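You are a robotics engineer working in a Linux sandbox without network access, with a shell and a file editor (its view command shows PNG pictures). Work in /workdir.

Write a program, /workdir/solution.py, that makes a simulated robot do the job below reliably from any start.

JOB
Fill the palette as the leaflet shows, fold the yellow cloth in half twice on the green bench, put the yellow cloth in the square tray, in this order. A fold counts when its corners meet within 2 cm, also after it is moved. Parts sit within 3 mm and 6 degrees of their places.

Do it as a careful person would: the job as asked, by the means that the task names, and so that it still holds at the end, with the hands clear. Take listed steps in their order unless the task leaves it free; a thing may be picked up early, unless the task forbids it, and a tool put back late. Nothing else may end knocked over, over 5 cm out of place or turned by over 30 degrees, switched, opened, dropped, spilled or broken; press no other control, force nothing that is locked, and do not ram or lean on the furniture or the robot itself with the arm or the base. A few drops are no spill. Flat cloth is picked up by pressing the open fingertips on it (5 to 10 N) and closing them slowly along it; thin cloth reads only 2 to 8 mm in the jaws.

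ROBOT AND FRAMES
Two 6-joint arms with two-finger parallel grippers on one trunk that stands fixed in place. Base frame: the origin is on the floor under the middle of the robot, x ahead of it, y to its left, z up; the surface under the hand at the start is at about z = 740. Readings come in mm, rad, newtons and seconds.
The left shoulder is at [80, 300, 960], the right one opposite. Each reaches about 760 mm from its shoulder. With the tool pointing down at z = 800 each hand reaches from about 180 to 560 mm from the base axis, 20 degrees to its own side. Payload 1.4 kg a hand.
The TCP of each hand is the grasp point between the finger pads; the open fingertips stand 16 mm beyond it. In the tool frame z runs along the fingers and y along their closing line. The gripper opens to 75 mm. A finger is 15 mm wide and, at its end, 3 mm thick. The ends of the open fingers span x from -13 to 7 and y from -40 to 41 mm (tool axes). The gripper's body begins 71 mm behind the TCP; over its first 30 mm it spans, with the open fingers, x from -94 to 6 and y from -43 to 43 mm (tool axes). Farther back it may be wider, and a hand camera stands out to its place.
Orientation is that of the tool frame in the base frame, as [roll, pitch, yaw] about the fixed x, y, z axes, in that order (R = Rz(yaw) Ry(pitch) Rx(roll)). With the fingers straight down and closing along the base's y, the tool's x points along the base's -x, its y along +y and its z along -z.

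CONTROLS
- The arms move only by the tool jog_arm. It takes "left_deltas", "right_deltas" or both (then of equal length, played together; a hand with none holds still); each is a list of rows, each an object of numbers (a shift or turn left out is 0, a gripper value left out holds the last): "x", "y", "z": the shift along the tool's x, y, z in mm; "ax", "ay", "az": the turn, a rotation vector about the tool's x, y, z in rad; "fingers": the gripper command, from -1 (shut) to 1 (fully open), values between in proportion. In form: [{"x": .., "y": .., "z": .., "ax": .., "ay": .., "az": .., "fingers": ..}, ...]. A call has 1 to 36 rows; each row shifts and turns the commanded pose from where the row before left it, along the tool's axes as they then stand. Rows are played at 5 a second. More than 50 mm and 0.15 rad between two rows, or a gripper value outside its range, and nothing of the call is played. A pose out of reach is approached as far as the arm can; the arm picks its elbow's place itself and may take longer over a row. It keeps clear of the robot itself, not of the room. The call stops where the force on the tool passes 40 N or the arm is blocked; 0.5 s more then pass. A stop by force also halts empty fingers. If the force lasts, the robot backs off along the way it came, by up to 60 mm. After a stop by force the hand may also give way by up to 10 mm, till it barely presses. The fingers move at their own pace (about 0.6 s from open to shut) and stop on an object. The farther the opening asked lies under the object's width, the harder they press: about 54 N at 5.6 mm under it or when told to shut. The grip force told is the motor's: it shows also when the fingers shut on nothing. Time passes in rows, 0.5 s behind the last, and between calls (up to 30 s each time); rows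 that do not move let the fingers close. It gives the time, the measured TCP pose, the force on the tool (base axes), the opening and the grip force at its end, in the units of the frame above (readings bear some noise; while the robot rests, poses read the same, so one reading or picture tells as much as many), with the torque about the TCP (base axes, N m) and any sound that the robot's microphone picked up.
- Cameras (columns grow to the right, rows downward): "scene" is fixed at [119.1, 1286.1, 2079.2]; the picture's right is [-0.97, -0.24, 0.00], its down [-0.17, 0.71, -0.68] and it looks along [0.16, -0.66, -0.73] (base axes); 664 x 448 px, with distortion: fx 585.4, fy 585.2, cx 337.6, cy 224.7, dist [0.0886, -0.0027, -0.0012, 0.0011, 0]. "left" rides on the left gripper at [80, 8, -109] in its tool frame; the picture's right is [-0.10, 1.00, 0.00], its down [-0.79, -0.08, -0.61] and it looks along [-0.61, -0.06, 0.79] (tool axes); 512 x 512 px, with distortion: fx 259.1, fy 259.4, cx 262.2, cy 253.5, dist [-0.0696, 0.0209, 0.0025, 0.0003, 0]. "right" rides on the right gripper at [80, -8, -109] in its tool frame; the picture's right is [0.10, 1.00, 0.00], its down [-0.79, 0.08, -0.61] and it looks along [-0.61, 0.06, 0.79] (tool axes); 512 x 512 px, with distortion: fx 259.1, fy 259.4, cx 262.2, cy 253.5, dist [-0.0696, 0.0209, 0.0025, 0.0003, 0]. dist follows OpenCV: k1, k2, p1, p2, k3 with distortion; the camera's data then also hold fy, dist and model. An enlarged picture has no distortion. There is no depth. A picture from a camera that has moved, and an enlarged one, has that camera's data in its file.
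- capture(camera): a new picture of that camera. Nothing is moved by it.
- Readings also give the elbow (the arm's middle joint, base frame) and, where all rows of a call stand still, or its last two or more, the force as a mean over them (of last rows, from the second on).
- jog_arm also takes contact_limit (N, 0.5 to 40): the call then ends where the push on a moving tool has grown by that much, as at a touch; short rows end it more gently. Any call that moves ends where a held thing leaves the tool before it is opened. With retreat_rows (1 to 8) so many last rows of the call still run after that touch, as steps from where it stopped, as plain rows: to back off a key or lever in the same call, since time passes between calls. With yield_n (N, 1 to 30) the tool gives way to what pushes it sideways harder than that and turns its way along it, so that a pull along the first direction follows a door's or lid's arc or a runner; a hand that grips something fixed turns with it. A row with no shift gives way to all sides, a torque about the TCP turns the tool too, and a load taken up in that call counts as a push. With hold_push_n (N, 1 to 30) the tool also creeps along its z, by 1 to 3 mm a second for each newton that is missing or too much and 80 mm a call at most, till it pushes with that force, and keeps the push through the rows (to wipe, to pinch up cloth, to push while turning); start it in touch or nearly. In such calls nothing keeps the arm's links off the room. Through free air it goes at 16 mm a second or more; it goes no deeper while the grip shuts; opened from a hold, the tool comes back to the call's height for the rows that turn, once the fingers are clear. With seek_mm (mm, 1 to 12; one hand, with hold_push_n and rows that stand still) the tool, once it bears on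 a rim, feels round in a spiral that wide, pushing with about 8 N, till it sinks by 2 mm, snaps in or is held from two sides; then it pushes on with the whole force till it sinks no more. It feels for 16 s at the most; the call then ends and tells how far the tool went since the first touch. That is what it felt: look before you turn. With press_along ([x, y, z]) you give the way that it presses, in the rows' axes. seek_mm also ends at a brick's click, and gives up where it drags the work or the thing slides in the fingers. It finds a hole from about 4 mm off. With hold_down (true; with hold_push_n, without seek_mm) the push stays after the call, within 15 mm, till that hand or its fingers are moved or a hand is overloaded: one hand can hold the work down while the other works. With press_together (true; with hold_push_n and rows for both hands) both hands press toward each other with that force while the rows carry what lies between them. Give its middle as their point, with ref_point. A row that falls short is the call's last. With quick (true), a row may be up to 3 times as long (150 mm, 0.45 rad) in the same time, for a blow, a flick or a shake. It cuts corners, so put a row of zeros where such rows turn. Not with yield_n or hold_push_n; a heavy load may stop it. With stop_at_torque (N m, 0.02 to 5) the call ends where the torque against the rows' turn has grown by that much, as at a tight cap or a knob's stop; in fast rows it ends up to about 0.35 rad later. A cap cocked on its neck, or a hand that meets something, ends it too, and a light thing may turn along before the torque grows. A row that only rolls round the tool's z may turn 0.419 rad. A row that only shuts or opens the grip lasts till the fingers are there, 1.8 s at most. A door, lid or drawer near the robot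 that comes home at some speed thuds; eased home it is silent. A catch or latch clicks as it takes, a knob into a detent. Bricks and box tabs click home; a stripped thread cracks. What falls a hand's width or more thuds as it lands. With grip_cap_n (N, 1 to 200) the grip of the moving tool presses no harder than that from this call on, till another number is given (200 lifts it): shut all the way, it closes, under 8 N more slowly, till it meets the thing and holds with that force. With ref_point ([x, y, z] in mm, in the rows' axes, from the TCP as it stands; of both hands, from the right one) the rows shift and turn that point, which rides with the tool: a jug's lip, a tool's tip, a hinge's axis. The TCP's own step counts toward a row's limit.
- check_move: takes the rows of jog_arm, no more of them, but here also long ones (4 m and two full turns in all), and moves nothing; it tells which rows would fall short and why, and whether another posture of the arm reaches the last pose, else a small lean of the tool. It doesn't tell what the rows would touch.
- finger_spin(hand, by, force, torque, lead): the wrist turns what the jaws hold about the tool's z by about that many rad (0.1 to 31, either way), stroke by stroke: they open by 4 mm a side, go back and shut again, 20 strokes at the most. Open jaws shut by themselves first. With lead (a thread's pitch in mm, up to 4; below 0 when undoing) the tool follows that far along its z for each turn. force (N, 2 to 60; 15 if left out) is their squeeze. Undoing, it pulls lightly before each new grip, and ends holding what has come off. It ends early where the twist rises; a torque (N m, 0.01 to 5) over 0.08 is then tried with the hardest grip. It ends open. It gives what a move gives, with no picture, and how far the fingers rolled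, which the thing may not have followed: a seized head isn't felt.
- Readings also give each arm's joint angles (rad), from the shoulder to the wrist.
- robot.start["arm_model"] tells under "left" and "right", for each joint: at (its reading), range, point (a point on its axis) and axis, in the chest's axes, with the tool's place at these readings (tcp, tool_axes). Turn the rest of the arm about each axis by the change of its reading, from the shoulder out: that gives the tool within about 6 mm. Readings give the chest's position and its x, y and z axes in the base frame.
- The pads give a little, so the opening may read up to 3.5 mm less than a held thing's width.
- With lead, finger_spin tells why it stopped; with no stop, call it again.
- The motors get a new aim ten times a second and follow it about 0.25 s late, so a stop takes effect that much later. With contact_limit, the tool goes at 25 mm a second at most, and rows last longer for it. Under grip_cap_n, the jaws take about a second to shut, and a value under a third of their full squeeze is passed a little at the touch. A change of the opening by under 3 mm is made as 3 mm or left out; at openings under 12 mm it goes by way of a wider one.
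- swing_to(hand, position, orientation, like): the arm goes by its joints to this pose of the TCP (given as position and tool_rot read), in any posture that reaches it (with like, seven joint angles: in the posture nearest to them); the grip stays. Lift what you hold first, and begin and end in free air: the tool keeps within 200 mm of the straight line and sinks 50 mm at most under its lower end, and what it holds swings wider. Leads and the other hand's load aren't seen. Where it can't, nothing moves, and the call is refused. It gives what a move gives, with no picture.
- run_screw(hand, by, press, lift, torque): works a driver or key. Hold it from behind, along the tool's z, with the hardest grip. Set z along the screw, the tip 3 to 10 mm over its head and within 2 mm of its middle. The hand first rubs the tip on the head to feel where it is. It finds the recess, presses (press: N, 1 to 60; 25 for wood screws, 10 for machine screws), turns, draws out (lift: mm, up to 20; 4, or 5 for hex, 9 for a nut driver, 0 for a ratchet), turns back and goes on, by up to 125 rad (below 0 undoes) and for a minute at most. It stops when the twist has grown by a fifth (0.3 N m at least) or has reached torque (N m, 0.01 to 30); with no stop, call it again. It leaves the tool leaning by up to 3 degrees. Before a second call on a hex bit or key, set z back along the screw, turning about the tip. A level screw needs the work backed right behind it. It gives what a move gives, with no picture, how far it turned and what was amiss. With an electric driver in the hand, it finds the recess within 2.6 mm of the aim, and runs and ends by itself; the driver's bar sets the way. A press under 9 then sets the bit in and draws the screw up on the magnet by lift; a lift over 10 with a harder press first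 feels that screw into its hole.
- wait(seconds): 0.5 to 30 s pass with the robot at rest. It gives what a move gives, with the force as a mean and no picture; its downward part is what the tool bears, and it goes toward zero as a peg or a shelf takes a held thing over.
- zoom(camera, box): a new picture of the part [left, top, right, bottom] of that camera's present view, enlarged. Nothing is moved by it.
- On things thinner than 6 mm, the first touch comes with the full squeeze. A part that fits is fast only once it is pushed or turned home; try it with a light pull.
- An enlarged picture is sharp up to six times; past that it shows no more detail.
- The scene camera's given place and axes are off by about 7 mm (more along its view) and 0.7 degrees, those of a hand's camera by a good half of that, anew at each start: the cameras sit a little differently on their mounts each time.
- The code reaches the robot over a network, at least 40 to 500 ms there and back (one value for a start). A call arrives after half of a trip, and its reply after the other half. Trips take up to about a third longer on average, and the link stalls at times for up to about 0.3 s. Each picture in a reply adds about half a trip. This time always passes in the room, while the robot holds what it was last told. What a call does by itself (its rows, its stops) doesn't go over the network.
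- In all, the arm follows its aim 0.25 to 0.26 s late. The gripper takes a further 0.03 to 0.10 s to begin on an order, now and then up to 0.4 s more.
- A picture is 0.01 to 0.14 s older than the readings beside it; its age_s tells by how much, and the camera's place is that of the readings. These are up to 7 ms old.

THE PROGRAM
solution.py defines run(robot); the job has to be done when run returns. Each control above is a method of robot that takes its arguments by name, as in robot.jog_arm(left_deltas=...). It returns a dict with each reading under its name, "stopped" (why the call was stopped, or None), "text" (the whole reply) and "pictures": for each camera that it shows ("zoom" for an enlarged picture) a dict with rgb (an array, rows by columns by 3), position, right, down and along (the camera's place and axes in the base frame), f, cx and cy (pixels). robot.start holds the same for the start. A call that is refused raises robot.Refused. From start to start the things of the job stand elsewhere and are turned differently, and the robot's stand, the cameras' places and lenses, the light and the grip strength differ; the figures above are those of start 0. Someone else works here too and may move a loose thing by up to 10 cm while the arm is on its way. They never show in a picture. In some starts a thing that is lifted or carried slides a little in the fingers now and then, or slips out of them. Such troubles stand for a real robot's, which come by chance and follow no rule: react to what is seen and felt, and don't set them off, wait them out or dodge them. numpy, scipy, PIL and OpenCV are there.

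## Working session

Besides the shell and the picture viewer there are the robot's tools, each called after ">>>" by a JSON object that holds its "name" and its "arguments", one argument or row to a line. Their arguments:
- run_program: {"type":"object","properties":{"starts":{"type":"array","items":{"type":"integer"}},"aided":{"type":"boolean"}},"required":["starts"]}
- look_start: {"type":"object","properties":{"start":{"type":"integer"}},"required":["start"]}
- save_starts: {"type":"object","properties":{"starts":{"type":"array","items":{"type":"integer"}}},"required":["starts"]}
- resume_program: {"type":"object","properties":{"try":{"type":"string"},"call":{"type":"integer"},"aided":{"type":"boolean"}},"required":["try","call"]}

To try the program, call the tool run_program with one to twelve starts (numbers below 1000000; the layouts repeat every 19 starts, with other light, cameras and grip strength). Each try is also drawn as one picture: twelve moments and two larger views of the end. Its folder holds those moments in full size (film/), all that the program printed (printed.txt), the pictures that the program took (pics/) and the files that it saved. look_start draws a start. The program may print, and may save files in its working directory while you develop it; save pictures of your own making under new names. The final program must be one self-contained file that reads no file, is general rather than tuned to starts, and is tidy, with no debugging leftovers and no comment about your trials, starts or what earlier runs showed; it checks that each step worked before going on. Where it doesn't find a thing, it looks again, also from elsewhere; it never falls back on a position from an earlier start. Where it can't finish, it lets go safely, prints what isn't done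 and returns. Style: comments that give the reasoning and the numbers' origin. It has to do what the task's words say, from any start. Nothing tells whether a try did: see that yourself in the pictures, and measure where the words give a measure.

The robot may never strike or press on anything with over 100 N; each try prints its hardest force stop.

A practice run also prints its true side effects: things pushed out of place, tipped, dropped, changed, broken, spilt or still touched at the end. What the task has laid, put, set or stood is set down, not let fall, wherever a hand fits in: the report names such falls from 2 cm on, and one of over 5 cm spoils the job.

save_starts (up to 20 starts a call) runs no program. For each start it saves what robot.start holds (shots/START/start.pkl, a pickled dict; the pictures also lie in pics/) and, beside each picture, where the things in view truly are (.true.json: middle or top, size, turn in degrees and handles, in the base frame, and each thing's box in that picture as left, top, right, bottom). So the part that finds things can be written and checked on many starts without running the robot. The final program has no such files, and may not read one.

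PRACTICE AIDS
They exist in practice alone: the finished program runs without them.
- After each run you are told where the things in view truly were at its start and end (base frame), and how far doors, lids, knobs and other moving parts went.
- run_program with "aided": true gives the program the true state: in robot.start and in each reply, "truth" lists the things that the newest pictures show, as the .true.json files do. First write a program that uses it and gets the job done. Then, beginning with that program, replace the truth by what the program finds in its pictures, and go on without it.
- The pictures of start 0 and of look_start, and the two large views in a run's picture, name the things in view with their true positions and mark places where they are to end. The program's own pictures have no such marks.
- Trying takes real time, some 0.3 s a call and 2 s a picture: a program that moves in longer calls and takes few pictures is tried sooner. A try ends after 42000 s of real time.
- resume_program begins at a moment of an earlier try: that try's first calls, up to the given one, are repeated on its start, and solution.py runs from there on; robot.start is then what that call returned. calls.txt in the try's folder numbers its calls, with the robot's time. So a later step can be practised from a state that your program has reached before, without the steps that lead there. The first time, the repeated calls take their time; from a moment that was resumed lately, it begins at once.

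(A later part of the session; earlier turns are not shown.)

```bash
cd /workdir; sed -n 420,660p src/70_fold.py
```

```text
        for site in np.linspace(start - way * 54, end + way * 54, 3):
            rig.move(arm, *[self.sideways(arm, site + far * 38 + UP * up, way) for up in (50, 22)], opening=JAW)
            rig.play({arm: [self.sideways(arm, site + far * 28 + UP * up, way) for up in (0, 24)]}, step=8)
        rig.move(arm, above(arm, BENCH + 70))

    # ---- checking a fold, and undoing it

    def close_views(self, corner, outward, leans):
        """Pictures of a corner of the folded cloth, from outside it and from above, by the hand on its side."""
        arm = self.rig.left if outward[1] > 0 else self.rig.right
        for lean in leans:
            for turn in (0, 0.3, -0.3, 0.6, -0.6, 0.9, -0.9):
                T = above(arm, BENCH + 55, camera_on(arm, hand_down(heading(-outward) + turn, lean), corner, 190, (0, -0.35)))
                if self.bench.allows(arm, T, BENCH + 45, 0.04):
                    self.rig.move(arm, T, opening=JAW)
                    yield self.rig.look(arm, corner, 170)
                    break

    def gap_at(self, corner, outward, leans=(0.32, 0.05), hidden=()):
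        """How far apart the corners lie that ought to meet there, along with some that were seen before they were covered."""
        gaps = []
        for view in self.close_views(corner, outward, leans):
            points = stacked_corners(view, corner, outward)
            if points is None:
                gaps.append(np.inf)
                continue
            points, ray = np.vstack([points, *hidden]), unit(points[0] - view.pose[:3, 3])
            points = points - np.outer(points @ ray, ray)  # a picture doesn't tell how far away they are
            gaps.append(norm(points[:, None] - points).max())
            note('  GAP', len(LOG) - 1, round(gaps[-1]), 'seen', round(norm(points[:len(points) - len(hidden), None] - points[:len(points) - len(hidden)]).max()))  #dev
        return max(gaps, default=np.inf)

    def turn_over(self, corner, outward, way, *stations):
        """The left hand takes the top layer alone behind a corner, and carries it through stations (way gone, height)."""
        rig, arm = self.rig, self.rig.left
        seen = next((stacked_corners(view, corner, outward) for view in self.close_views(corner, outward, [0.05])), None)
        site = at_height(corner - outward * 60 if seen is None else seen[0] - outward * 42, corner[2])
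        T = stance(self.bench, arm, site, heading(way))
        if T is None:
            raise Disturbed("the hand can't get at the cloth")
        rig.move(arm, above(arm, BENCH + 55, T), opening=32)
        pinch(rig, arm, T, 32, PRESS - 1)
        note('  TOP', site, 'w', arm.width, 'held', np.round(sorted(apply(inverse(arm.pose), own()), key=norm)).tolist(), 'log', len(LOG) - 1)  #dev
        if arm.width > 1.2:
            rig.play({arm: [leaning(arm, site + UP * 45, yaw_of(T))]}, step=20)
            for go, up in stations:
                rig.move(arm, leaning(arm, at_height(site + go, BENCH + up), yaw_of(T)), step=35)
                report('   over'); scene_at(rig, self.place + [-50, 0, 60], 600)  #dev
        self.let_go([arm])

    def open_up(self):
        """Undoes the folds far enough for the cloth to be spread anew."""
        rig, frame = self.rig, self.cloth.frame()
        way = unit(frame[2] + frame[3] - frame[0] - frame[1])
        far = np.cross(way, UP)
        corner, outward = frame[3], unit(way - far)
        rig.move(rig.right, parked(rig.right))
        self.folded = False
        if self.in_tray or DEV_SHAKE():
            to = at_height(self.place - corner, 0)
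            self.turn_over(at_height(corner, TRAY_FLOOR if self.in_tray else BENCH), outward, way, (to * 0, 200), (to - far * 150, 420), (to - far * 20, 250), (to + far * 120, 30))
            return
        if norm(frame[3] - frame[0]) < 0.8 * SIDE:
            self.turn_over(corner, outward, way, (-way * 50, 95), (-way * 130, 105), (-way * 200, 60), (-way * 245, 14))
        self.turn_over(corner, outward, far, (far * 50, 95), (far * 130, 105), (far * 200, 60), (far * 240, 14))

    # ---- the second fold, and the tray

    def sideways(self, arm, tips, way, pitch=0.0, lean=0.0):
        """A hand's pose with the jaws closing along `way`, and pitched toward it; more, or leant outward, where the reach needs it."""
        for more, out in EASINGS:
            T = pitched(on_tips(tips, hand_down(heading(way) - np.pi / 2, lean + out)), way, pitch + arm.side * more)
            if more >= 0 and self.bench.allows(arm, T, BENCH + 33, 0.05, 24):
                return T
        raise Disturbed("a point is out of reach")

    def ploughing(self, arm, rim, way, opening, lean=0.0, yaw=0.0):
        """The level stance from which a hand ploughs a rim; it is turned, and at last leant, where the reach needs it."""
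        for more, turn in sorted(((more, turn) for more in np.arange(14) / 20 for turn in np.arange(-5, 5) / 10), key=lambda each: each[0] + 0.4 * abs(each[1])):
            closing = level(heading(way) + yaw + turn)
            T = on_tips(rim + closing * (opening / 2 - BEYOND - 4 * abs(yaw + turn)), hand_down(heading(closing) - np.pi / 2, lean + more))
            stroke = [pitched(shifted(T, closing * go + UP * up), -closing, tilt) for go, up, tilt in ((0, -8, 0.05), (0, 14, 0.05), (opening / 3, 0, 0.17))]
            if all(self.bench.allows(arm, each, BENCH + 10, 0.03, opening) for each in stroke):
                return T
        raise Disturbed("the cloth's rim is out of reach")

    def plough(self, arm, corner, along, way, opening, layers, least, **stance):
        """Takes all layers at the cloth's right edge, `along` it from a corner, till the jaws read `least`; `way` points into the cloth.

        Gives the corner's place, on the flat cloth, from the line that the jaws hold.
        """
        rig = self.rig
        for _ in range(3):
            rig.move(arm, above(arm, BENCH + 45, self.ploughing(arm, corner + along, way, opening, **stance)), opening=opening)
            view = rig.look(arm, corner + along, 200)
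            corner = outermost(view, corner, -unit(way + unit(along)), 65)
            rim = None if corner is None else outermost(view, corner + along, -way, 40, 8)
            if rim is None:
                raise Disturbed("the cloth isn't where it was")
            corner = at_height(corner, BENCH)
            corner = corner + way * ((rim - corner) @ way)
            note('  rim', arm.name, 'corner', corner, 'log', len(LOG) - 1); before = own()  #dev
            T = self.ploughing(arm, corner + along, way, opening, **stance)
            # The cloth stays with the inner finger from where that comes down.
            down = pinch(rig, arm, T, opening, PRESS + 2, level(yaw_of(T) + np.pi / 2), DEV_STEP(arm, layers), 2.0)
            held = at_height(corner - tips_of(down) - down[:3, 1] * opening / 2, 0)
            note('  PLOUGH', arm.name, opening, 'w', arm.width, 'down', tips_of(down) - tips_of(T), 'slid', tips_of(arm.pose) - tips_of(down), 'lean', round(np.arccos(-T[2, 2]), 2), round(yaw_of(T), 2), (own() - before)[IDX].astype(int).tolist(), 'corner', held[:2], 'held', DEV_HELD(arm))  #dev
            rig.play({arm: [above(arm, tips_of(arm.pose)[2] + 14, arm.pose)]}, step=10)
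            if arm.width > least:
                return held
            self.let_go([arm])
            opening += 4
        raise Disturbed("the jaws don't catch the cloth")

    def sight_corner(self, arm, guess, way, onward, reach):
        """Where a corner of the cloth would lie if it were flat, from its two edges; these run back from it against `way` and along `onward`."""
        view = self.rig.look(arm, guess + (onward - way) * 20, 230)
        tip = outermost(view, guess, unit(way - onward), reach)
        if tip is None:
            return None
        edges = [outermost(view, tip + along * 40, out, 35, 6) for along, out in ((-way, -onward), (onward, way))]
        note('   sight', arm.name, 'tip', tip, 'edges', edges, 'true', min(own(), key=lambda p: norm(p - tip) + p[2]), 'log', len(LOG) - 1)  #dev
        hem, side = (tip if edge is None else edge for edge in edges)
        return at_height(hem + way * ((side - hem) @ way), BENCH)

    def fold_again(self):
        """Turns the right half of the doubled cloth over onto the left half, like a page; gives the place of the corners.

        The left hand takes the two corners: it can end with its fingers pointing back along the
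        page, which then slides out of them without a bend. The right hand takes the first fold's end.
        """
        rig, frame = self.rig, self.cloth.frame()
        left, right = rig.arms
        way = unit(frame[2] + frame[3] - frame[0] - frame[1])
        far = np.cross(way, UP)
        lower = frame[3] - way * 12  # outlines show too large, and the plough drags the cloth a little
        rig.move_both({left: [above(left), self.sideways(left, frame[0] + way * 60 + far * 30 + UP * 110, way)],
                       right: [above(right), self.sideways(right, frame[1] - way * 130 + UP * 110, way, 0, -0.3)]}, opening=40)
        corner = self.plough(left, frame[0], far * DEV_ALONG, way, DEV_BITE, 2, 2.35)
        starts = {left: at_height(tips_of(left.pose), BENCH)}
        rig.move(left, self.sideways(left, starts[left] + way * 8 + UP * 28, way, 0.15), step=12)
        report('  lifted'); note('   held', DEV_HELD(left)); rig.look(left, starts[left] + corner * 0.6, 130)  #dev
        # Pitched to the left, this hand makes room for the other one. It draws the fold's end along a little.
        rig.move(left, self.sideways(left, starts[left] + way * 30 + UP * 34, way, 0.68, 0.1), step=12)
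        self.plough(right, frame[1] + (way - far) * 20, -far * 20, way, 38, 2, 1.2, lean=-0.2)
        starts[right] = at_height(tips_of(right.pose), BENCH) + far * 15
        # From the corners to each hand, once the page lies flat.
        holds = {left: way * (corner @ way + DEV_FLAP2) - far * (corner @ far - 1), right: far * DEV_SPAN - way * DEV_SHORT_R}
        # How each hand is pitched and leant, at the start and at the end.
        turns = {left: np.array([(0.68, 0.1), (DEV_PITCH, 0.0)]), right: np.array([(-0.55, -0.2), (-0.7, 0.1)])}

        def over(short, up):
            """The hands' poses `short` of where the cloth in their jaws would end on the lower corners."""
            share = 1 - short / (SIDE - 64)
            return {arm: self.sideways(arm, start + share * (lower + holds[arm] - start) + UP * max(up, 26 * (arm is right)), way,
                                       *turns[arm][0] + share * (turns[arm][1] - turns[arm][0])) for arm, start in starts.items()}

        def go(*stations, step=22):
            rig.move_both({arm: [over(*station)[arm] for station in stations] for arm in rig.arms}, step=step)
            if min(left.width, right.width) < 1:
                raise Disturbed("the cloth slipped out of a hand")

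        go((210, 60), step=15)
        report('  up'); note('   held', DEV_HELD(left))  #dev
        # The fold rolls only one way, so the page stays slack till the lower corners have been seen.
        go((170, 88), (130, 96), (95, 88), (70, 80), (50, 62), (34, 46))
        seen = self.sight_corner(left, lower, way, far, 40)
        report('  close'); note('   lower', lower, 'seen', seen, 'holds', holds[left][:2], 'held', DEV_HELD(left))  #dev
        lower = lower if seen is None or norm(seen - lower) > 30 else seen
        go((14, 26), (0, DEV_H2), step=12)
        rig.settle(over(0, DEV_H2), 2, 2)
        report('  over'); note('   tips', [tips_of(arm.pose) for arm in rig.arms], 'pitch %.2f %.2f' % (left.pose[:3, 2] @ way, right.pose[:3, 2] @ way)); rig.look(left, lower, 180)  #dev
        # The hind finger stands while the jaws open, and the fold's end unrolls ahead of it.
        T = right.within_reach(shifted(right.pose, right.pose[:3, 1] * 8))
        rig.move(right, T, step=8, opening=22)
        rig.move(right, right.within_reach(shifted(T, UP * 45 - way * 15)), right.within_reach(shifted(T, UP * 90 - way * 110)), step=20)
        report('  right off')  #dev
        left.aim = left.read
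        T = shifted(left.pose, -left.pose[:3, 1] * 7)
        rig.move(left, T, step=7, opening=17)
        rig.move(left, shifted(T, way * 34 + UP * 12), shifted(T, way * 50 + UP * 50), step=10)
        report('  free'); rig.look(left, lower, 180)  #dev
        rig.move_both({left: [above(left, BENCH + 100)], right: [above(right), parked(right)]})
        return lower - way * 3  # the bottom corner lies a little short of the one above it

    def smooth(self, arm, corner, outward):
        """Brushes a corner that stands up down from inside, and presses the kink behind it flat."""
        rig = self.rig
        T = stance(self.bench, arm, corner - outward * 24, heading(outward))
        if T is None:
            return
        back = shifted(T, -outward * 35)
        rig.move(arm, above(arm, BENCH + 60), arm.within_reach(shifted(back, UP * 60)), opening=0)
        rig.move(arm, shifted(back, UP * 24), shifted(T, UP * 14), step=14)
        rig.send({arm: [row([0] * 3, [0] * 3, 0)] * 7}, hold_push_n=4, press_along=(-UP @ T[:3, :3]).tolist())
        arm.aim = arm.read
        report('  patting'); note('   tips', tips_of(arm.pose))  #dev
        rig.move(arm, above(arm, BENCH + 60, arm.pose), step=20)

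    def put_in_tray(self):
        """Brings the tray up to the folded cloth, and draws the cloth over the wall by its last fold, where no corner is.

        Both ends of the fold are held: a loose end rolls along the bench, and takes the top layer with it.
        """
        rig, frame = self.rig, self.cloth.frame()
        left, right = rig.arms
        way = unit(frame[2] + frame[3] - frame[0] - frame[1])
        goal = pose(at_height((frame[0] + frame[1]) / 2 - way * (TRAY_HALF + 32), TRAY_FLOOR), rot_z(heading(way) - np.pi / 2))
        goal[0, 3] = max(goal[0, 3], self.bench.near + TRAY_HALF - 15)
        rig.move(left, above(left), parked(left))
        self.move_tray(goal, 14, 0.1)
        self.in_tray = True
        far = np.cross(way, UP)
        rig.move_both({left: [self.sideways(left, frame[1] + way * 150 + UP * 110, way, 0.2)],
                       right: [self.sideways(right, frame[0] + far * 30 + UP * 110, way)]}, opening=40)
        self.plough(right, frame[0], far * 26, way, DEV_BITE4, 2, 2.0, yaw=-0.2)
        starts = {right: at_height(tips_of(right.pose), BENCH)}
        report('  first on')  #dev
        # Pitched to the right, this hand makes room for the other one. It draws out what the plough has pushed together.
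        rig.move(right, self.sideways(right, starts[right] - way * 24 + UP * 28, rot_z(-0.2) @ way, -0.95, 0.03), step=12)
        report('  pitched')  #dev
        self.plough(left, frame[1] + way * 10, -far * 28, way, DEV_BITE4, 2, 2.0, lean=-0.17, yaw=-0.3)
        starts[left] = at_height(tips_of(left.pose), BENCH)
        inside = at_height(self.tray[:3, 3] - way * 56 - (starts[left] + starts[right]) / 2, 0)

        def go(*stations):
            rig.move_both({right: [self.sideways(right, starts[right] + share * inside + UP * up, way, -0.7 + 0.2 * share, 0.05) for share, up in stations],
                           left: [self.sideways(left, starts[left] + share * inside + UP * up, way, 0.35 + 0.2 * share, -0.1 + 0.2 * share) for share, up in stations]}, step=18)

        for tag, stations in zip(('  lifted', '  wall', '  inside', '  laid'), DEV_WAY):
            go(*stations)
            report(tag); scene_at(rig, tips_of(right.pose) + [-40, 50, -30], 330)  #dev
        note('   tips', [tips_of(arm.pose) for arm in rig.arms], 'pitch %.2f %.2f' % (left.pose[:3, 2] @ way, right.pose[:3, 2] @ way), 'tray', self.tray[:3, 3], TRUTH['square tray']['centre'], 'w', left.width, right.width)  #dev
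        self.let_go(rig.arms, 26)
        draw_back(rig)
```

```bash
cd /workdir; cat src/35_bench.py; cat src/50_tray.py
```

```text
# ------------------------------------------------------------------ the bench

# Under white light the bench has a hue of 85 to 110 degrees and a saturation near 0.18; board
# and tray have 30 to 35 and 0.4 to 0.55, the cloth 37 to 50 (60 in a glare) and 0.6 or more.
TIPS = np.array([1.0, 0.0, 16.0])  # the middle of the fingertips' ends, in tool axes


def hue_and_saturation(colour):
    hsv = cv2.cvtColor(np.asarray(colour, np.float32).reshape(-1, 1, 3), cv2.COLOR_RGB2HSV).reshape(np.shape(colour))
    return hsv[..., 0], hsv[..., 1]


def materials(view):
    """Masks of the bench's green, of wood and of the cloth's yellow."""
    hue, saturation = hue_and_saturation(blur(view.colour, 0.7))
    clear = view.clear_of_hand()
    green = (hue > 62) & (hue < 135) & (saturation > 0.085) & (saturation < 0.32)
    yellow = (hue < 64) & (saturation > np.interp(hue, [33, 38, 50], [1.0, 0.55, 0.38]))
    wood = (hue > 27) & (hue < 42) & (saturation > 0.25) & (saturation < 0.66) & ~yellow
    return green & clear, wood & clear, yellow & clear


def depth_inside(mask, cell):
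    """How far (mm) each cell of a mask lies from its edge."""
    return cv2.distanceTransform(mask.astype(np.uint8), cv2.DIST_L2, cv2.DIST_MASK_PRECISE) * cell


def largest_part(mask):
    labels, count = ndimage.label(mask)
    return labels == np.bincount(labels.ravel(), minlength=2)[1:].argmax() + 1


def on_tips(point, R):
    """The TCP pose that puts the fingertips at a point."""
    return pose(point - R @ TIPS, R)


def tips_of(T):
    return apply(T, TIPS)


class Bench:
    """Maps of the bench, from pictures that both hands take from high above it."""

    grid = Grid((100, -600), (860, 760), 3.0)

    def __init__(self, views, palette):
        self.views, grid = views, self.grid
        votes = np.zeros((5,) + grid.shape)
        for view in views:
            green, wood, yellow = materials(view)
            # At half a pan's height, a cell is free air if bench or board shows behind it.
            for index, (mask, height) in enumerate([(green, 0), (wood, 9), (yellow, 5), (green | wood, 14), (view.clear_of_hand(), 14)]):
                votes[index] += view.from_above(mask, grid, BENCH + height)
        green, self.wood, yellow, free = votes[:4] > 0.5 * np.maximum(votes[4], 1)
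        self.bare = ndimage.binary_opening(votes[0] > 0.5, iterations=2)
        self.cloth = largest_part(ndimage.binary_opening(yellow, iterations=2))
        self.to_cloth = depth_inside(~self.cloth, grid.cell)
        points = grid.points(PALETTE_TOP)
        local = apply(inverse(palette), points)
        self.palette = within(local[..., 0], local[..., 1], np.add(PALETTE_HALF, 4))
        x, y = points[..., 0], points[..., 1]
        self.near = np.percentile(np.where(green, x, np.inf).min(1)[green.any(1)], 30)
        self.right_end = np.percentile(np.where(green, y, np.inf).min(0)[green.any(0)], 30)
        # All else that stands there is either large, as the leaflet and the shelves are, or may be a pan.
        standing = ~free & ~self.palette & (self.to_cloth > 6)
        solid = depth_inside(depth_inside(~standing, grid.cell) < 7, grid.cell) > 40
        self.large = depth_inside(~solid, grid.cell) < 36
        self.small = standing & ~self.large & (x > self.near)
        self.far = ndimage.minimum_filter1d(np.where(self.large & (x > 450), x, x.max()).min(1), 11)

    def has_room(self, points):
        """Whether points are clear of what stands at the back; the leaflet leans back by 0.73 mm a mm."""
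        far = np.interp(points[:, 1], self.grid.low[1] + np.arange(len(self.far)) * self.grid.cell, self.far)
        return np.all(points[:, 0] < far + 0.6 * (points[:, 2] - BENCH))

    def allows(self, arm, T, floor=BENCH + 30, margin=0.05, opening=JAW):
        """Whether the arm reaches T, with the hand's body above `floor` and all of the hand in free room."""
        body = apply(T, hand_points(opening)[4:])
        return body[:, 2].min() > floor and hand_is_clear(arm, T, BENCH - 25, margin, opening) and self.has_room(body)


def survey(rig, palette):
    """Looks over the whole bench with both hands, near to far, and parks them."""
    views = []
    rig.move_both({arm: [above(arm)] for arm in rig.arms}, opening=JAW)
    for x, z, lean in ((250, 1020, 0.0), (380, 1000, 0.15), (460, 1020, 0.42)):
        rig.move_both({arm: [pose([x, y, z], hand_down(0, lean))] for arm, y in zip(rig.arms, (330, -180))})
        views += [rig.look(arm) for arm in rig.arms]
    rig.move(rig.right, parked(rig.right))
    return Bench(views, palette)


def above(arm, height=BENCH + 130, T=None):
    """A pose, or the present one, raised till the fingertips are at a height; far out it also draws back."""
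    low = arm.goal if T is None else T
    T = shifted(low, UP * max(0, height - tips_of(low)[2]))
    while arm.slack(T) < 0.02 and norm(T[:2, 3] - arm.base[:2]) > 300:
        T = shifted(T, -5 * level(heading(T[:3, 3] - arm.base)))
    return T if arm.slack(T) >= 0 else arm.within_reach(low)


def draw_back(rig):
    """Raises both hands, and takes those that are near the middle out toward their own sides."""
    rig.move_both({arm: [above(arm, BENCH + 100)] for arm in rig.arms})
    rig.move_both({arm: [above(arm, BENCH + 130, shifted(arm.goal, [0, arm.side * max(0, 200 - arm.side * arm.goal[1, 3]), 0]))] for arm in rig.arms})


def step_aside(rig, arm, by):
    """After a mishap: lifts a hand off what it is at and takes it toward its own side, as far as it gets."""
    arm.aim = arm.read
    for shift in ([0, arm.side * 8, 45], [0, arm.side * by, 30]):
        rig.play({arm: [arm.within_reach(shifted(arm.pose, shift))]}, step=25)


def hover(rig, bench, arm, point, distance, turn=0.0):
    """Brings a hand's camera to look at a point from as steeply above as it gets; tells whether it could."""
    outward = heading(point - arm.base)
    for lean in np.arange(0, 0.9, 0.08):
        for yaw in (turn, turn + 0.9, turn - 0.9, 1.7, -1.7):
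            T = camera_on(arm, hand_down(outward + yaw, lean, outward), point, distance, (0, -0.55))
            if tips_of(T)[2] > BENCH + 70 and bench.allows(arm, T, BENCH + 90, 0.08):
                rig.move(arm, above(arm, min(tips_of(T)[2], BENCH + 100)), T)
                return True
    return False


def leaning(arm, tips, yaw, margin=0.08):
    """The fingertips at a point, the hand turned to `yaw` and leant outward no more than the reach needs."""
    for lean in np.arange(0, 1.5, 0.05):
        T = on_tips(tips, hand_down(yaw, lean, heading(tips - arm.base)))
        if arm.slack(T) > margin:
            return T
    raise Disturbed("a point is out of reach")


def yaw_of(T):
    return heading(np.cross(T[:3, 1], UP))


def stances(bench, arm, tips, across):
    """The poses with the fingertips on a point and the jaws closing along a heading, each with its cost."""
    for yaw in (across - np.pi / 2, across + np.pi / 2):
        for lean in np.arange(-0.49, 0.71, 0.07):
            T = on_tips(tips, hand_down(yaw, lean))
            if bench.allows(arm, T, BENCH + 25, 0.07) and arm.slack(shifted(T, UP * 35)) > 0.02:
                yield abs(lean) + 0.2 * abs(arm.joints(T)[5]), T


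def stance(bench, arm, tips, across):
    return min(stances(bench, arm, tips, across), key=lambda each: each[0], default=(0, None))[1]


def eased(arm, T):
    """A stance, leant about its closing line till the arm has room to press and to lift there."""
    for lean in sorted(np.arange(-6, 7) * 0.05, key=abs):
        leant = on_tips(tips_of(T), T[:3, :3] @ rot_y(lean))
        if min(arm.slack(shifted(leant, UP * up)) for up in (-5, 25)) > 0.04:
            return leant
    raise Disturbed("a point is out of reach")


def pitched(T, way, angle):
    """A pose turned about its fingertips, so that the hand leans toward a level direction."""
    return on_tips(tips_of(T), rot(np.cross(UP, way) * angle) @ T[:3, :3])


def tilt_for(step, opening):
    """The tilt at which one fingertip stands `step` mm lower than the other; by 0.17 rad the cloth is caught."""
    return min(np.arctan2(step, opening + 3), 0.17)


def bearing(arm, T, force):
    """The pose to command, so that the soft joints hold the hand at T while its fingertips bear on something with a force."""
    q = arm.motors_for(T)
    levers = np.array([tips_of(arm.forward(q + turn)) - tips_of(arm.forward(q)) for turn in np.eye(6) * 1e-4]) / 1e-4
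    return arm.true_of(arm.forward(q + levers @ force / 1000 / STIFFNESS))


def pinch(rig, arm, T, opening, force, way=None, step=0.0, lead=None):
    """Presses the open fingertips on cloth from close above, and shuts them slowly along it.

    A level hand takes only the top layer. To take all layers at a rim that is `step` mm thick, the
    outer finger is kept that much lower, on the bench, and ploughs `way` toward the inner one.
    """
    way = level(heading(T[:3, 1])) if way is None else way
    T = pitched(T, -way, tilt_for(step, opening))
    rig.move(arm, shifted(T, UP * 10), step=20, opening=opening)
    rig.settle({arm: shifted(T, UP * 10)}, 1.5, 3)
    rig.play({arm: [shifted(T, -UP * 2)]}, step=6)
    # A command that only goes down would also push the hand some 20 mm away from its shoulder.
    push = 0 * UP if lead is None else way * lead - UP * force * 0.85
    if lead is not None:
        rig.play({arm: [bearing(arm, T, push)]}, step=6, loaded=True)
    down, forward, axis = np.array([-UP, way * (step > 0), np.cross(way, UP)]) @ T[:3, :3]

    def press(widths, turns):
        rows = [row(forward * go / 2, axis * turn, width) for width, turn, go in zip(widths, turns, -np.diff(widths, prepend=widths[0]))]
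        return rig.send({arm: rows}, hold_push_n=force, press_along=down.tolist(), ref_point=TIPS.tolist())

    press([opening] * (7 if lead is None else 4), [0] * 7)  # the soft joints take two seconds to build up the push, and tilt the hand as they do
    down_at = arm.pose
    for _ in range(3):
        widths = [opening, *np.linspace(opening, 0, int(opening / 4) + 1), 0]  # the jaws mangle steps under 3 mm
        tilt = np.arcsin(arm.pose[2, 1] * np.sign(arm.pose[:3, 1] @ way))
        stopped = press(widths, np.diff([tilt] + [tilt_for(step, width) for width in widths]))
        # The robot takes a ridge that shifts in the jaws for a thing that it has lost, and stops.
        if "left the tool" not in (stopped or ""):
            break
        opening = arm.width
    arm.opening, arm.aim = 0, arm.read_of(bearing(arm, arm.pose, push))
    return down_at


def draw_cloth_aside(rig, bench, height):
    """Takes the cloth where it is widest, and draws it to a bare place away from the pans."""
    grid, points = bench.grid, bench.grid.points(BENCH)
    middle = points[np.unravel_index(depth_inside(bench.cloth, grid.cell).argmax(), grid.shape)]
    taken = depth_inside(bench.bare | (bench.to_cloth < 12), grid.cell) < 12
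    # A hidden pan most likely lies under the cloth's side that is toward the palette.
    cost = 2.0 * taken + (bench.to_cloth < 35) * np.clip(0.3 + (points[..., 1] - middle[1]) / 100, 0, 1.5)
    moves = []
    for by in (length * level(angle) for length in (70, 100, 130) for angle in np.arange(0, 2 * np.pi, 0.25)):
        for arm in rig.arms:
            if norm((middle + by - arm.base)[:2]) < 540 and 270 < (middle + by)[0] < 510:
                moves.append((grid.sample(cost, points[bench.cloth] + by).mean() + norm(middle - arm.base) / 5000, arm, by))
    _, arm, by = min(moves, key=lambda move: move[0], default=(0, None, None))
    T = arm and stance(bench, arm, middle, heading(cv2.PCACompute(points[bench.cloth], None)[1][0]) + np.pi / 2)
    if T is None:
        raise Disturbed("the hand can't get at the cloth")
    note('aside', arm.name, middle, by)  #dev
    rig.move(rig.other(arm), above(rig.other(arm)), parked(rig.other(arm)))
    rig.move(arm, above(arm), above(arm, BENCH + 90, T), opening=55)
    pinch(rig, arm, T, 55, 5.0)
    rig.play({arm: [leaning(arm, middle + share * by + UP * z, yaw_of(T)) for share, z in ((0, height), (1, height), (1, 12))]}, step=25)
    rig.fingers([arm], 55)
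    rig.move(arm, above(arm), parked(arm))


# ------------------------------------------------------------------ the tray

TRAY_HALF, TRAY_WALL = 110.0, 6.0
TRAY_FLOOR, TRAY_TOP = BENCH + 5, BENCH + 30


def find_tray(views):
    """The tray's pose at the height of its floor, turned by less than 45 degrees."""
    def shape(x, y):
        out = np.maximum(abs(x), abs(y)) - TRAY_HALF
        band, around = (out > -18) & (out < 0), (out >= 0) & (out < 18)
        return band / band.sum() - around / around.sum()

    # Upright walls stand where the pictures show wood both at their foot and at their top.
    grid = Bench.grid
    wood, other = np.zeros((2,) + grid.shape)
    for view in views:
        green, wooden, _ = materials(view)
        wood += view.from_above(wooden, grid, TRAY_TOP)
        other += np.maximum(view.from_above(green, grid, BENCH), view.from_above(green, grid, TRAY_TOP))
    score, T = match_shape(np.clip(wood, 0, 1) * np.clip(1 - other, 0, 1), grid, shape, 185, np.arange(-45, 45, 1.5) * DEG)
    if score < 0.55:
        raise Disturbed("the tray is nowhere to be seen")
    return shifted(T, UP * TRAY_FLOOR)


def slide_tray(rig, bench, tray, goal):
    """Takes the tray by its right wall, and slides it along the bench to another pose: sideways first, then in or out."""
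    arm = rig.right
    wall = at_height(apply(tray, [0, TRAY_WALL / 2 - TRAY_HALF, 0]), TRAY_TOP - 14)
    moves = [T @ inverse(tray) for T in (shifted(goal, [tray[0, 3] - goal[0, 3], 0, 0]), goal)]
    ways = [(cost, T) for cost, T in stances(bench, arm, wall, heading(tray[:3, 1]))
            if all(bench.allows(arm, move @ T, BENCH + 25, 0.04) for move in moves)]
    if not ways:
        raise Disturbed("the hand can't get at the tray")
    T = min(ways, key=lambda way: way[0])[1]
    rig.move(arm, above(arm), above(arm, BENCH + 90, T), shifted(T, UP * 30), opening=26)
    rig.settle({arm: shifted(T, UP * 30)}, 2, 2)
    rig.move(arm, T, step=10)
    rig.fingers([arm], 0)
    held = 2 < arm.width < 10
    if held:
        rig.move(arm, *[move @ T for move in moves], step=15)
    rig.fingers([arm], 22)
    rig.move(arm, shifted(arm.pose, UP * 30), above(arm), step=25)
    if not held:
        raise Disturbed("the jaws didn't close on the tray")
```

```bash
cd /workdir; cat src/10_base.py
```

```text
import cv2
import numpy as np
from scipy import ndimage
from scipy.optimize import least_squares
from scipy.spatial.transform import Rotation

# Lengths are in mm and angles in rad. A pose is a 4 x 4 matrix in the base frame.
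DEG = np.pi / 180
UP = np.array([0.0, 0.0, 1.0])
BENCH = 740.0  # height of the bench top; the calibration takes it as its datum


class GiveUp(Exception):
    """A step can't be done."""


class Disturbed(Exception):
    """A move didn't run as planned; the step has to look again and start over."""


# ------------------------------------------------------------------ geometry

def rot_x(a):
    c, s = np.cos(a), np.sin(a)
    return np.array([[1, 0, 0], [0, c, -s], [0, s, c]])


def rot_y(a):
    c, s = np.cos(a), np.sin(a)
    return np.array([[c, 0, s], [0, 1, 0], [-s, 0, c]])


def rot_z(a):
    c, s = np.cos(a), np.sin(a)
    return np.array([[c, -s, 0], [s, c, 0], [0, 0, 1]])


def rot(vector):
    return cv2.Rodrigues(np.array(vector, float))[0]


def rot_vector(R):
    return Rotation.from_matrix(R).as_rotvec()


def pose(p=(0, 0, 0), R=np.eye(3)):
    T = np.eye(4)
    T[:3, :3], T[:3, 3] = R, p
    return T


def inverse(T):
    return pose(-T[:3, :3].T @ T[:3, 3], T[:3, :3].T)


def apply(T, points):
    return np.asarray(points, float) @ T[:3, :3].T + T[:3, 3]


def shifted(T, by):
    return pose(T[:3, 3] + by, T[:3, :3])


def norm(v):
    return np.linalg.norm(v, axis=-1)


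def unit(v):
    v = np.asarray(v, float)
    return v / np.maximum(norm(v), 1e-9)[..., None]


def heading(v):
    return np.arctan2(v[1], v[0])


def level(angle):
    """The level unit vector with that heading."""
    return np.array([np.cos(angle), np.sin(angle), 0.0])


def wrap(angle):
    return (angle + np.pi) % (2 * np.pi) - np.pi


def at_height(xy, z):
    return np.array([xy[0], xy[1], z], float)


def hand_down(yaw, lean=0.0, toward=None):
    """Fingers down with the camera looking along `yaw`, then leant so that they point `toward` a heading."""
    toward = yaw if toward is None else toward
    return rot_z(toward) @ rot_y(-lean) @ rot_z(yaw - toward) @ rot_y(np.pi)


# ------------------------------------------------------------------ the arms

# Link lengths of robot.start["arm_model"], brought to zero angles. Joints: base yaw, three
# parallel pitches, wrist yaw, roll. The left arm is the mirror image of the right one.
UPPER_ARM, FOREARM, WRIST, SHOULDER_OUT = 264.0, np.array([-60.0, 0, 245.0]), 74.0, 20.0
WRIST_TO_TCP = np.array([44.0, 0, 166.3])
# The joints' ranges. The arm is straight at an elbow angle of 0.24 rad; near that it jitters and may flip.
JOINT_LOW = np.array([-2.5, -1.53, 0.45, -1.53, -1.53, -2.05])
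JOINT_HIGH = np.array([2.5, 2.05, 3.05, 1.53, 1.53, 2.05])
ROW_MM, ROW_RAD, CALL_ROWS = 45.0, 0.135, 36  # just inside the limits of jog_arm
ROW_JOINT = 0.16  # what a joint follows in one row without falling behind
STIFFNESS = np.array([80, 80, 80, 10, 10, 10.0])  # N m/rad, from the torque that is read for a joint's lag
JAW = 75.0
# What the calibration expects of an arm (see Arm.set_errors), and the spread about it.
USUAL_ERRORS = np.r_[np.zeros(6), np.array([0.3, 0.1, 0.9]) * DEG, np.zeros(9)]
ERROR_SPREAD = np.r_[np.array([0.7, 0.6, 0.6, 2.0, 2.0, 3.0, 0.3, 0.3, 0.3]) * DEG,
                     np.full(3, 4.0), np.full(3, 0.4 * DEG), np.full(3, 4.0)]


def hand_points(opening):
    """Outermost points of a hand (tool axes): four of the fingertips, then finger roots, camera and wrist motors."""
    tip, root = opening / 2 + 2.5, max(43, opening / 2 + 30)
    return np.array([[x, side * y, z] for x, y, z in
                     [(6, tip, 16), (-4, tip, 16), (10, root, -68), (-94, root, -68), (98, 22, -95), (98, 22, -130),
                      (-95, 45, -170), (5, 45, -170), (-95, 45, -280), (5, 45, -280)] for side in (-1, 1)], float)


class Arm:
    """Kinematics of one arm, and the map between the poses that are read and the true ones."""

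    def __init__(self, name, start):
        self.name = name
        self.side = 1 if name == "left" else -1
        self.base = np.array([60.0, 300.0 * self.side, 960.0])
        self.update(start)
        self.aim = self.read                # the commanded pose, in the terms of the readings
        self.opening = self.width           # the commanded opening
        self.given_mount = inverse(self.read) @ camera_pose(start["pictures"][name])
        self.white_balance = np.ones(3, np.float32)
        self.set_errors(USUAL_ERRORS)
        self.lens = View(start["pictures"][name], self)

    def update(self, reply):
        turn = Rotation.from_euler("xyz", reply[self.name + "_tool_rot"]).as_matrix()
        self.read = pose(reply[self.name + "_position"], turn)
        self.width = reply[self.name + "_gripper_width"]
        self.force = np.array(reply[self.name + "_ft_force"])

    def set_errors(self, errors):
        """Six joint zero errors, three sags, the camera's shift and turn, and the TCP's error amid its work space."""
        self.errors = errors
        middle = self.joints(pose(self.base + [330, 0, -160], hand_down(0)))
        self.offset = errors[15:18] + (self.forward(middle) - self.forward(middle + self.bend(middle)))[:3, 3]
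        self.mount = pose(self.given_mount[:3, 3] + errors[9:12], rot(errors[12:15]) @ self.given_mount[:3, :3])

    def bend(self, q):
        """How far the links stand from their motors: a zero error, and a sag that grows with the lever."""
        upper, fore, hand = np.sin(q[1]), np.sin(q[1] + q[2] - 0.24), np.sin(q[1] + q[2] + q[3])
        levers = [0, upper + 0.6 * fore + 0.2 * hand - 0.8, fore + 0.3 * hand - 0.9, hand, 0, 0]
        return self.errors[:6] + np.r_[0, self.errors[6:9], 0, 0] * levers

    def forward(self, q):
        pitch = np.cumsum(q[1:4])
        wrist = (rot_y(pitch[0]) @ UP * UPPER_ARM + rot_y(pitch[1]) @ FOREARM
                 + rot_y(pitch[2]) @ UP * WRIST + [SHOULDER_OUT, 0, 0])
        R = rot_z(q[0]) @ rot_y(pitch[2]) @ rot_x(q[4]) @ rot_z(q[5])
        return pose(self.base + rot_z(q[0]) @ wrist + R @ WRIST_TO_TCP, R)

    def joints(self, T):
        """The elbow-up joint angles of a pose; too far away, they are those of the straight arm."""
        wrist = T[:3, 3] - T[:3, :3] @ WRIST_TO_TCP - self.base
        yaw = heading(wrist)
        M = rot_z(-yaw) @ T[:3, :3]
        pitch = np.arctan2(M[0, 2], M[2, 2]) % (2 * np.pi)
        out = norm(wrist[:2]) - SHOULDER_OUT - WRIST * np.sin(pitch)
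        up = wrist[2] - WRIST * np.cos(pitch)
        fore = norm(FOREARM)
        bow = np.arccos(np.clip((out ** 2 + up ** 2 - UPPER_ARM ** 2 - fore ** 2) / (2 * UPPER_ARM * fore), -1, 1))
        shoulder = np.arctan2(out, up) - np.arctan2(fore * np.sin(bow), UPPER_ARM + fore * np.cos(bow))
        elbow = bow + np.arctan2(-FOREARM[0], FOREARM[2])
        return np.array([yaw, shoulder, elbow, pitch - shoulder - elbow,
                         -np.arcsin(np.clip(M[1, 2], -1, 1)), np.arctan2(M[1, 0], M[1, 1])])

    def true_of(self, read):
        q = self.joints(read)
        return shifted(self.forward(q + self.bend(q)), self.offset)

    def motors_for(self, T):
        q = self.joints(shifted(T, -self.offset))
        return q - self.bend(q - self.bend(q))

    def read_of(self, T):
        return self.forward(self.motors_for(T))

    def slack(self, T):
        """How far (rad) the nearest joint is from its end at a true pose; below 0 it is out of reach."""
        q = self.joints(shifted(T, -self.offset))
        both = np.array([q, q - self.bend(q)])  # the links have their stops, the motors their ranges
        # Near the straight arm, the elbow turns about three times as fast as the other joints.
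        return min((both - JOINT_LOW).min(), (JOINT_HIGH - both).min(), (q[2] - JOINT_LOW[2]) / 3)

    def within_reach(self, T):
        """A waypoint in free air, or the nearest that the joints allow."""
        if self.slack(T) > 0.02:
            return T
        q = np.clip(self.joints(shifted(T, -self.offset)), JOINT_LOW + 0.12, JOINT_HIGH - 0.12)
        return shifted(self.forward(q), self.offset)

    @property
    def pose(self):
        return self.true_of(self.read)

    @property
    def goal(self):
        """The true pose that the present command stands for."""
        return self.true_of(self.aim)

    def between(self, start, q_end, share):
        """A straight line for the TCP, with the turn of a move by joints, which never winds the wrist up."""
        q_start = self.joints(start)
        by_joints = self.forward(q_start + share * (q_end - q_start))
        straight = pose((1 - share) * start[:3, 3] + share * self.forward(q_end)[:3, 3], by_joints[:3, :3])
        for part in np.linspace(1, 0, 11):
            T = shifted(by_joints, part * (straight[:3, 3] - by_joints[:3, 3]))
            q = self.joints(T)
            if np.all(q > JOINT_LOW) and np.all(q < JOINT_HIGH):
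                break
        return T


class Rig:
    """The robot: moves in true poses, and pictures with true camera poses."""

    def __init__(self, robot):
        self.robot = robot
        self.left, self.right = Arm("left", robot.start), Arm("right", robot.start)
        self.arms = (self.left, self.right)
        self.moved = False

    def other(self, arm):
        return self.right if arm is self.left else self.left

    def take(self, reply):
        for arm in self.arms:
            arm.update(reply)
        return reply

    def wait(self, seconds=0.5):
        self.take(self.robot.wait(seconds=seconds))

    def rest(self):
        """Waits till the hands stand still. Once they were seen to swing, one calm reading may be chance."""
        needed = int(self.moved)
        for _ in range(12):
            if needed == 0:
                break
            before = [arm.read for arm in self.arms]
            self.wait()
            gone = max(norm(arm.read[:3, 3] - T[:3, 3]) for arm, T in zip(self.arms, before))
            needed = needed - 1 if gone < 0.5 else 1 + (gone > 1.5)
        self.moved = False

    def send(self, rows, **options):
        """Plays rows ({arm: list}); gives why they were stopped, or None."""
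        self.moved = True
        for first in range(0, len(next(iter(rows.values()))), CALL_ROWS):
            deltas = {arm.name + "_deltas": part[first:first + CALL_ROWS] for arm, part in rows.items()}
            reply = self.take(self.robot.jog_arm(**deltas, **options))
            if reply["stopped"] or "out of reach" in reply["text"]:
                return reply["stopped"] or "the hand fell short"
        return None

    def play(self, paths, step=ROW_MM, opening=None, loaded=False, **options):
        """Moves the arms together through true poses ({arm: [poses]}), `step` mm a row at most.

        `opening` holds for the whole move, or is a list with one for each pose. `loaded` tells
        that the hands are meant to end held back by something.
        """
        aims, openings = {arm: [arm.aim] for arm in paths}, []
        for index, ends in enumerate(zip(*paths.values())):
            if any(arm.slack(T) < 0 for arm, T in zip(paths, ends)):
                raise Disturbed("a pose is out of reach")
            goals = [arm.motors_for(T) for arm, T in zip(paths, ends)]
            count = 1
            while True:
                legs = [[aims[arm][-1]] + [arm.between(aims[arm][-1], q, (i + 1) / count) for i in range(count)]
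                        for arm, q in zip(paths, goals)]
                steps = [inverse(a) @ b for leg in legs for a, b in zip(leg, leg[1:])]
                turns = [np.abs(np.diff([arm.joints(T) for T in leg], axis=0)).max() for arm, leg in zip(paths, legs)]
                excess = max(max(norm(d[:3, 3]) / step, norm(rot_vector(d[:3, :3])) / ROW_RAD) for d in steps)
                excess = max(excess, min(max(turns) / ROW_JOINT, 30 / count)) / (3 if options.get("quick") else 1)
                if excess <= 1:
                    break
                count = int(np.ceil(count * excess))
            for arm, leg in zip(paths, legs):
                aims[arm] += leg[1:]
            openings += [opening[index] if np.ndim(opening) else opening] * count
        rows = {arm: [] for arm in aims}
        for arm, chain in aims.items():
            for a, b, width in zip(chain, chain[1:], openings):
                arm.opening, d = arm.opening if width is None else width, inverse(a) @ b
                rows[arm].append(row(d[:3, 3], rot_vector(d[:3, :3]), arm.opening))
        stopped = self.send(rows, **options)
        for arm, chain in aims.items():
            # The robot doesn't tell its command, and shifts it at stops and after pressing. In free
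            # air the tool rests within 5 mm of it, so the readings draw the belief back.
            miss = inverse(chain[-1]) @ arm.read
            share = 1.0 if stopped else 0.0 if loaded else 1.0 if norm(miss[:3, 3]) > 7 else 0.4
            arm.aim = chain[-1] @ pose(share * miss[:3, 3], rot(share * rot_vector(miss[:3, :3])))
        return stopped

    def move_both(self, paths, **options):
        stopped = self.play(paths, **options)
        if stopped:
            raise Disturbed(stopped)

    def move(self, arm, *path, **options):
        self.move_both({arm: list(path)}, **options)

    def settle(self, goals, within=1.5, tries=4):
        """Takes out what the joints' friction leaves between the hands and their poses ({arm: pose})."""
        for _ in range(tries):
            off = {arm: [T] for arm, T in goals.items() if norm(T[:3, 3] - arm.pose[:3, 3]) > within}
            if not off:
                return
            for arm in off:
                arm.aim = arm.read
            self.move_both(off)

    def fingers(self, arms, opening, rows=1, **options):
        """Brings the jaws to an opening, evenly over so many rows."""
        steps = {arm: [{"fingers": finger_command(w)} for w in np.linspace(arm.opening, opening, rows + 1)[1:]] for arm in arms}
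        for arm in arms:
            arm.opening = opening
        return self.send(steps, **options)

    def look(self, arm, point=None, span=None):
        """A picture of a hand's camera; with a point, enlarged so that it is `span` mm wide there."""
        self.rest()  # a picture is older than the pose that comes with it
        if point is None:
            picture = self.robot.capture(camera=arm.name)["pictures"][arm.name]
        else:
            local = apply(inverse(arm.pose @ arm.mount), point)
            half = np.clip(span / 2 * arm.lens.focal[0] / norm(local), 43, 255)
            middle = np.clip(arm.lens.pixels(local), half, 512 - half)
            box = [int(v) for v in (*(middle - half), *(middle + half))]
            picture = self.robot.zoom(camera=arm.name, box=box)["pictures"]["zoom"]
        arm.read = camera_pose(picture) @ inverse(arm.given_mount)
        return View(picture, arm)


def finger_command(opening):
    return float(np.clip(2 * opening / JAW - 1, -1, 1))


def row(shift, turn, opening):
    return dict(zip(("x", "y", "z", "ax", "ay", "az", "fingers"), map(float, [*shift, *turn, finger_command(opening)])))


def camera_pose(picture):
    axes = np.column_stack([picture["right"], picture["down"], picture["along"]])
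    return pose(picture["position"], Rotation.from_matrix(axes).as_matrix())
```

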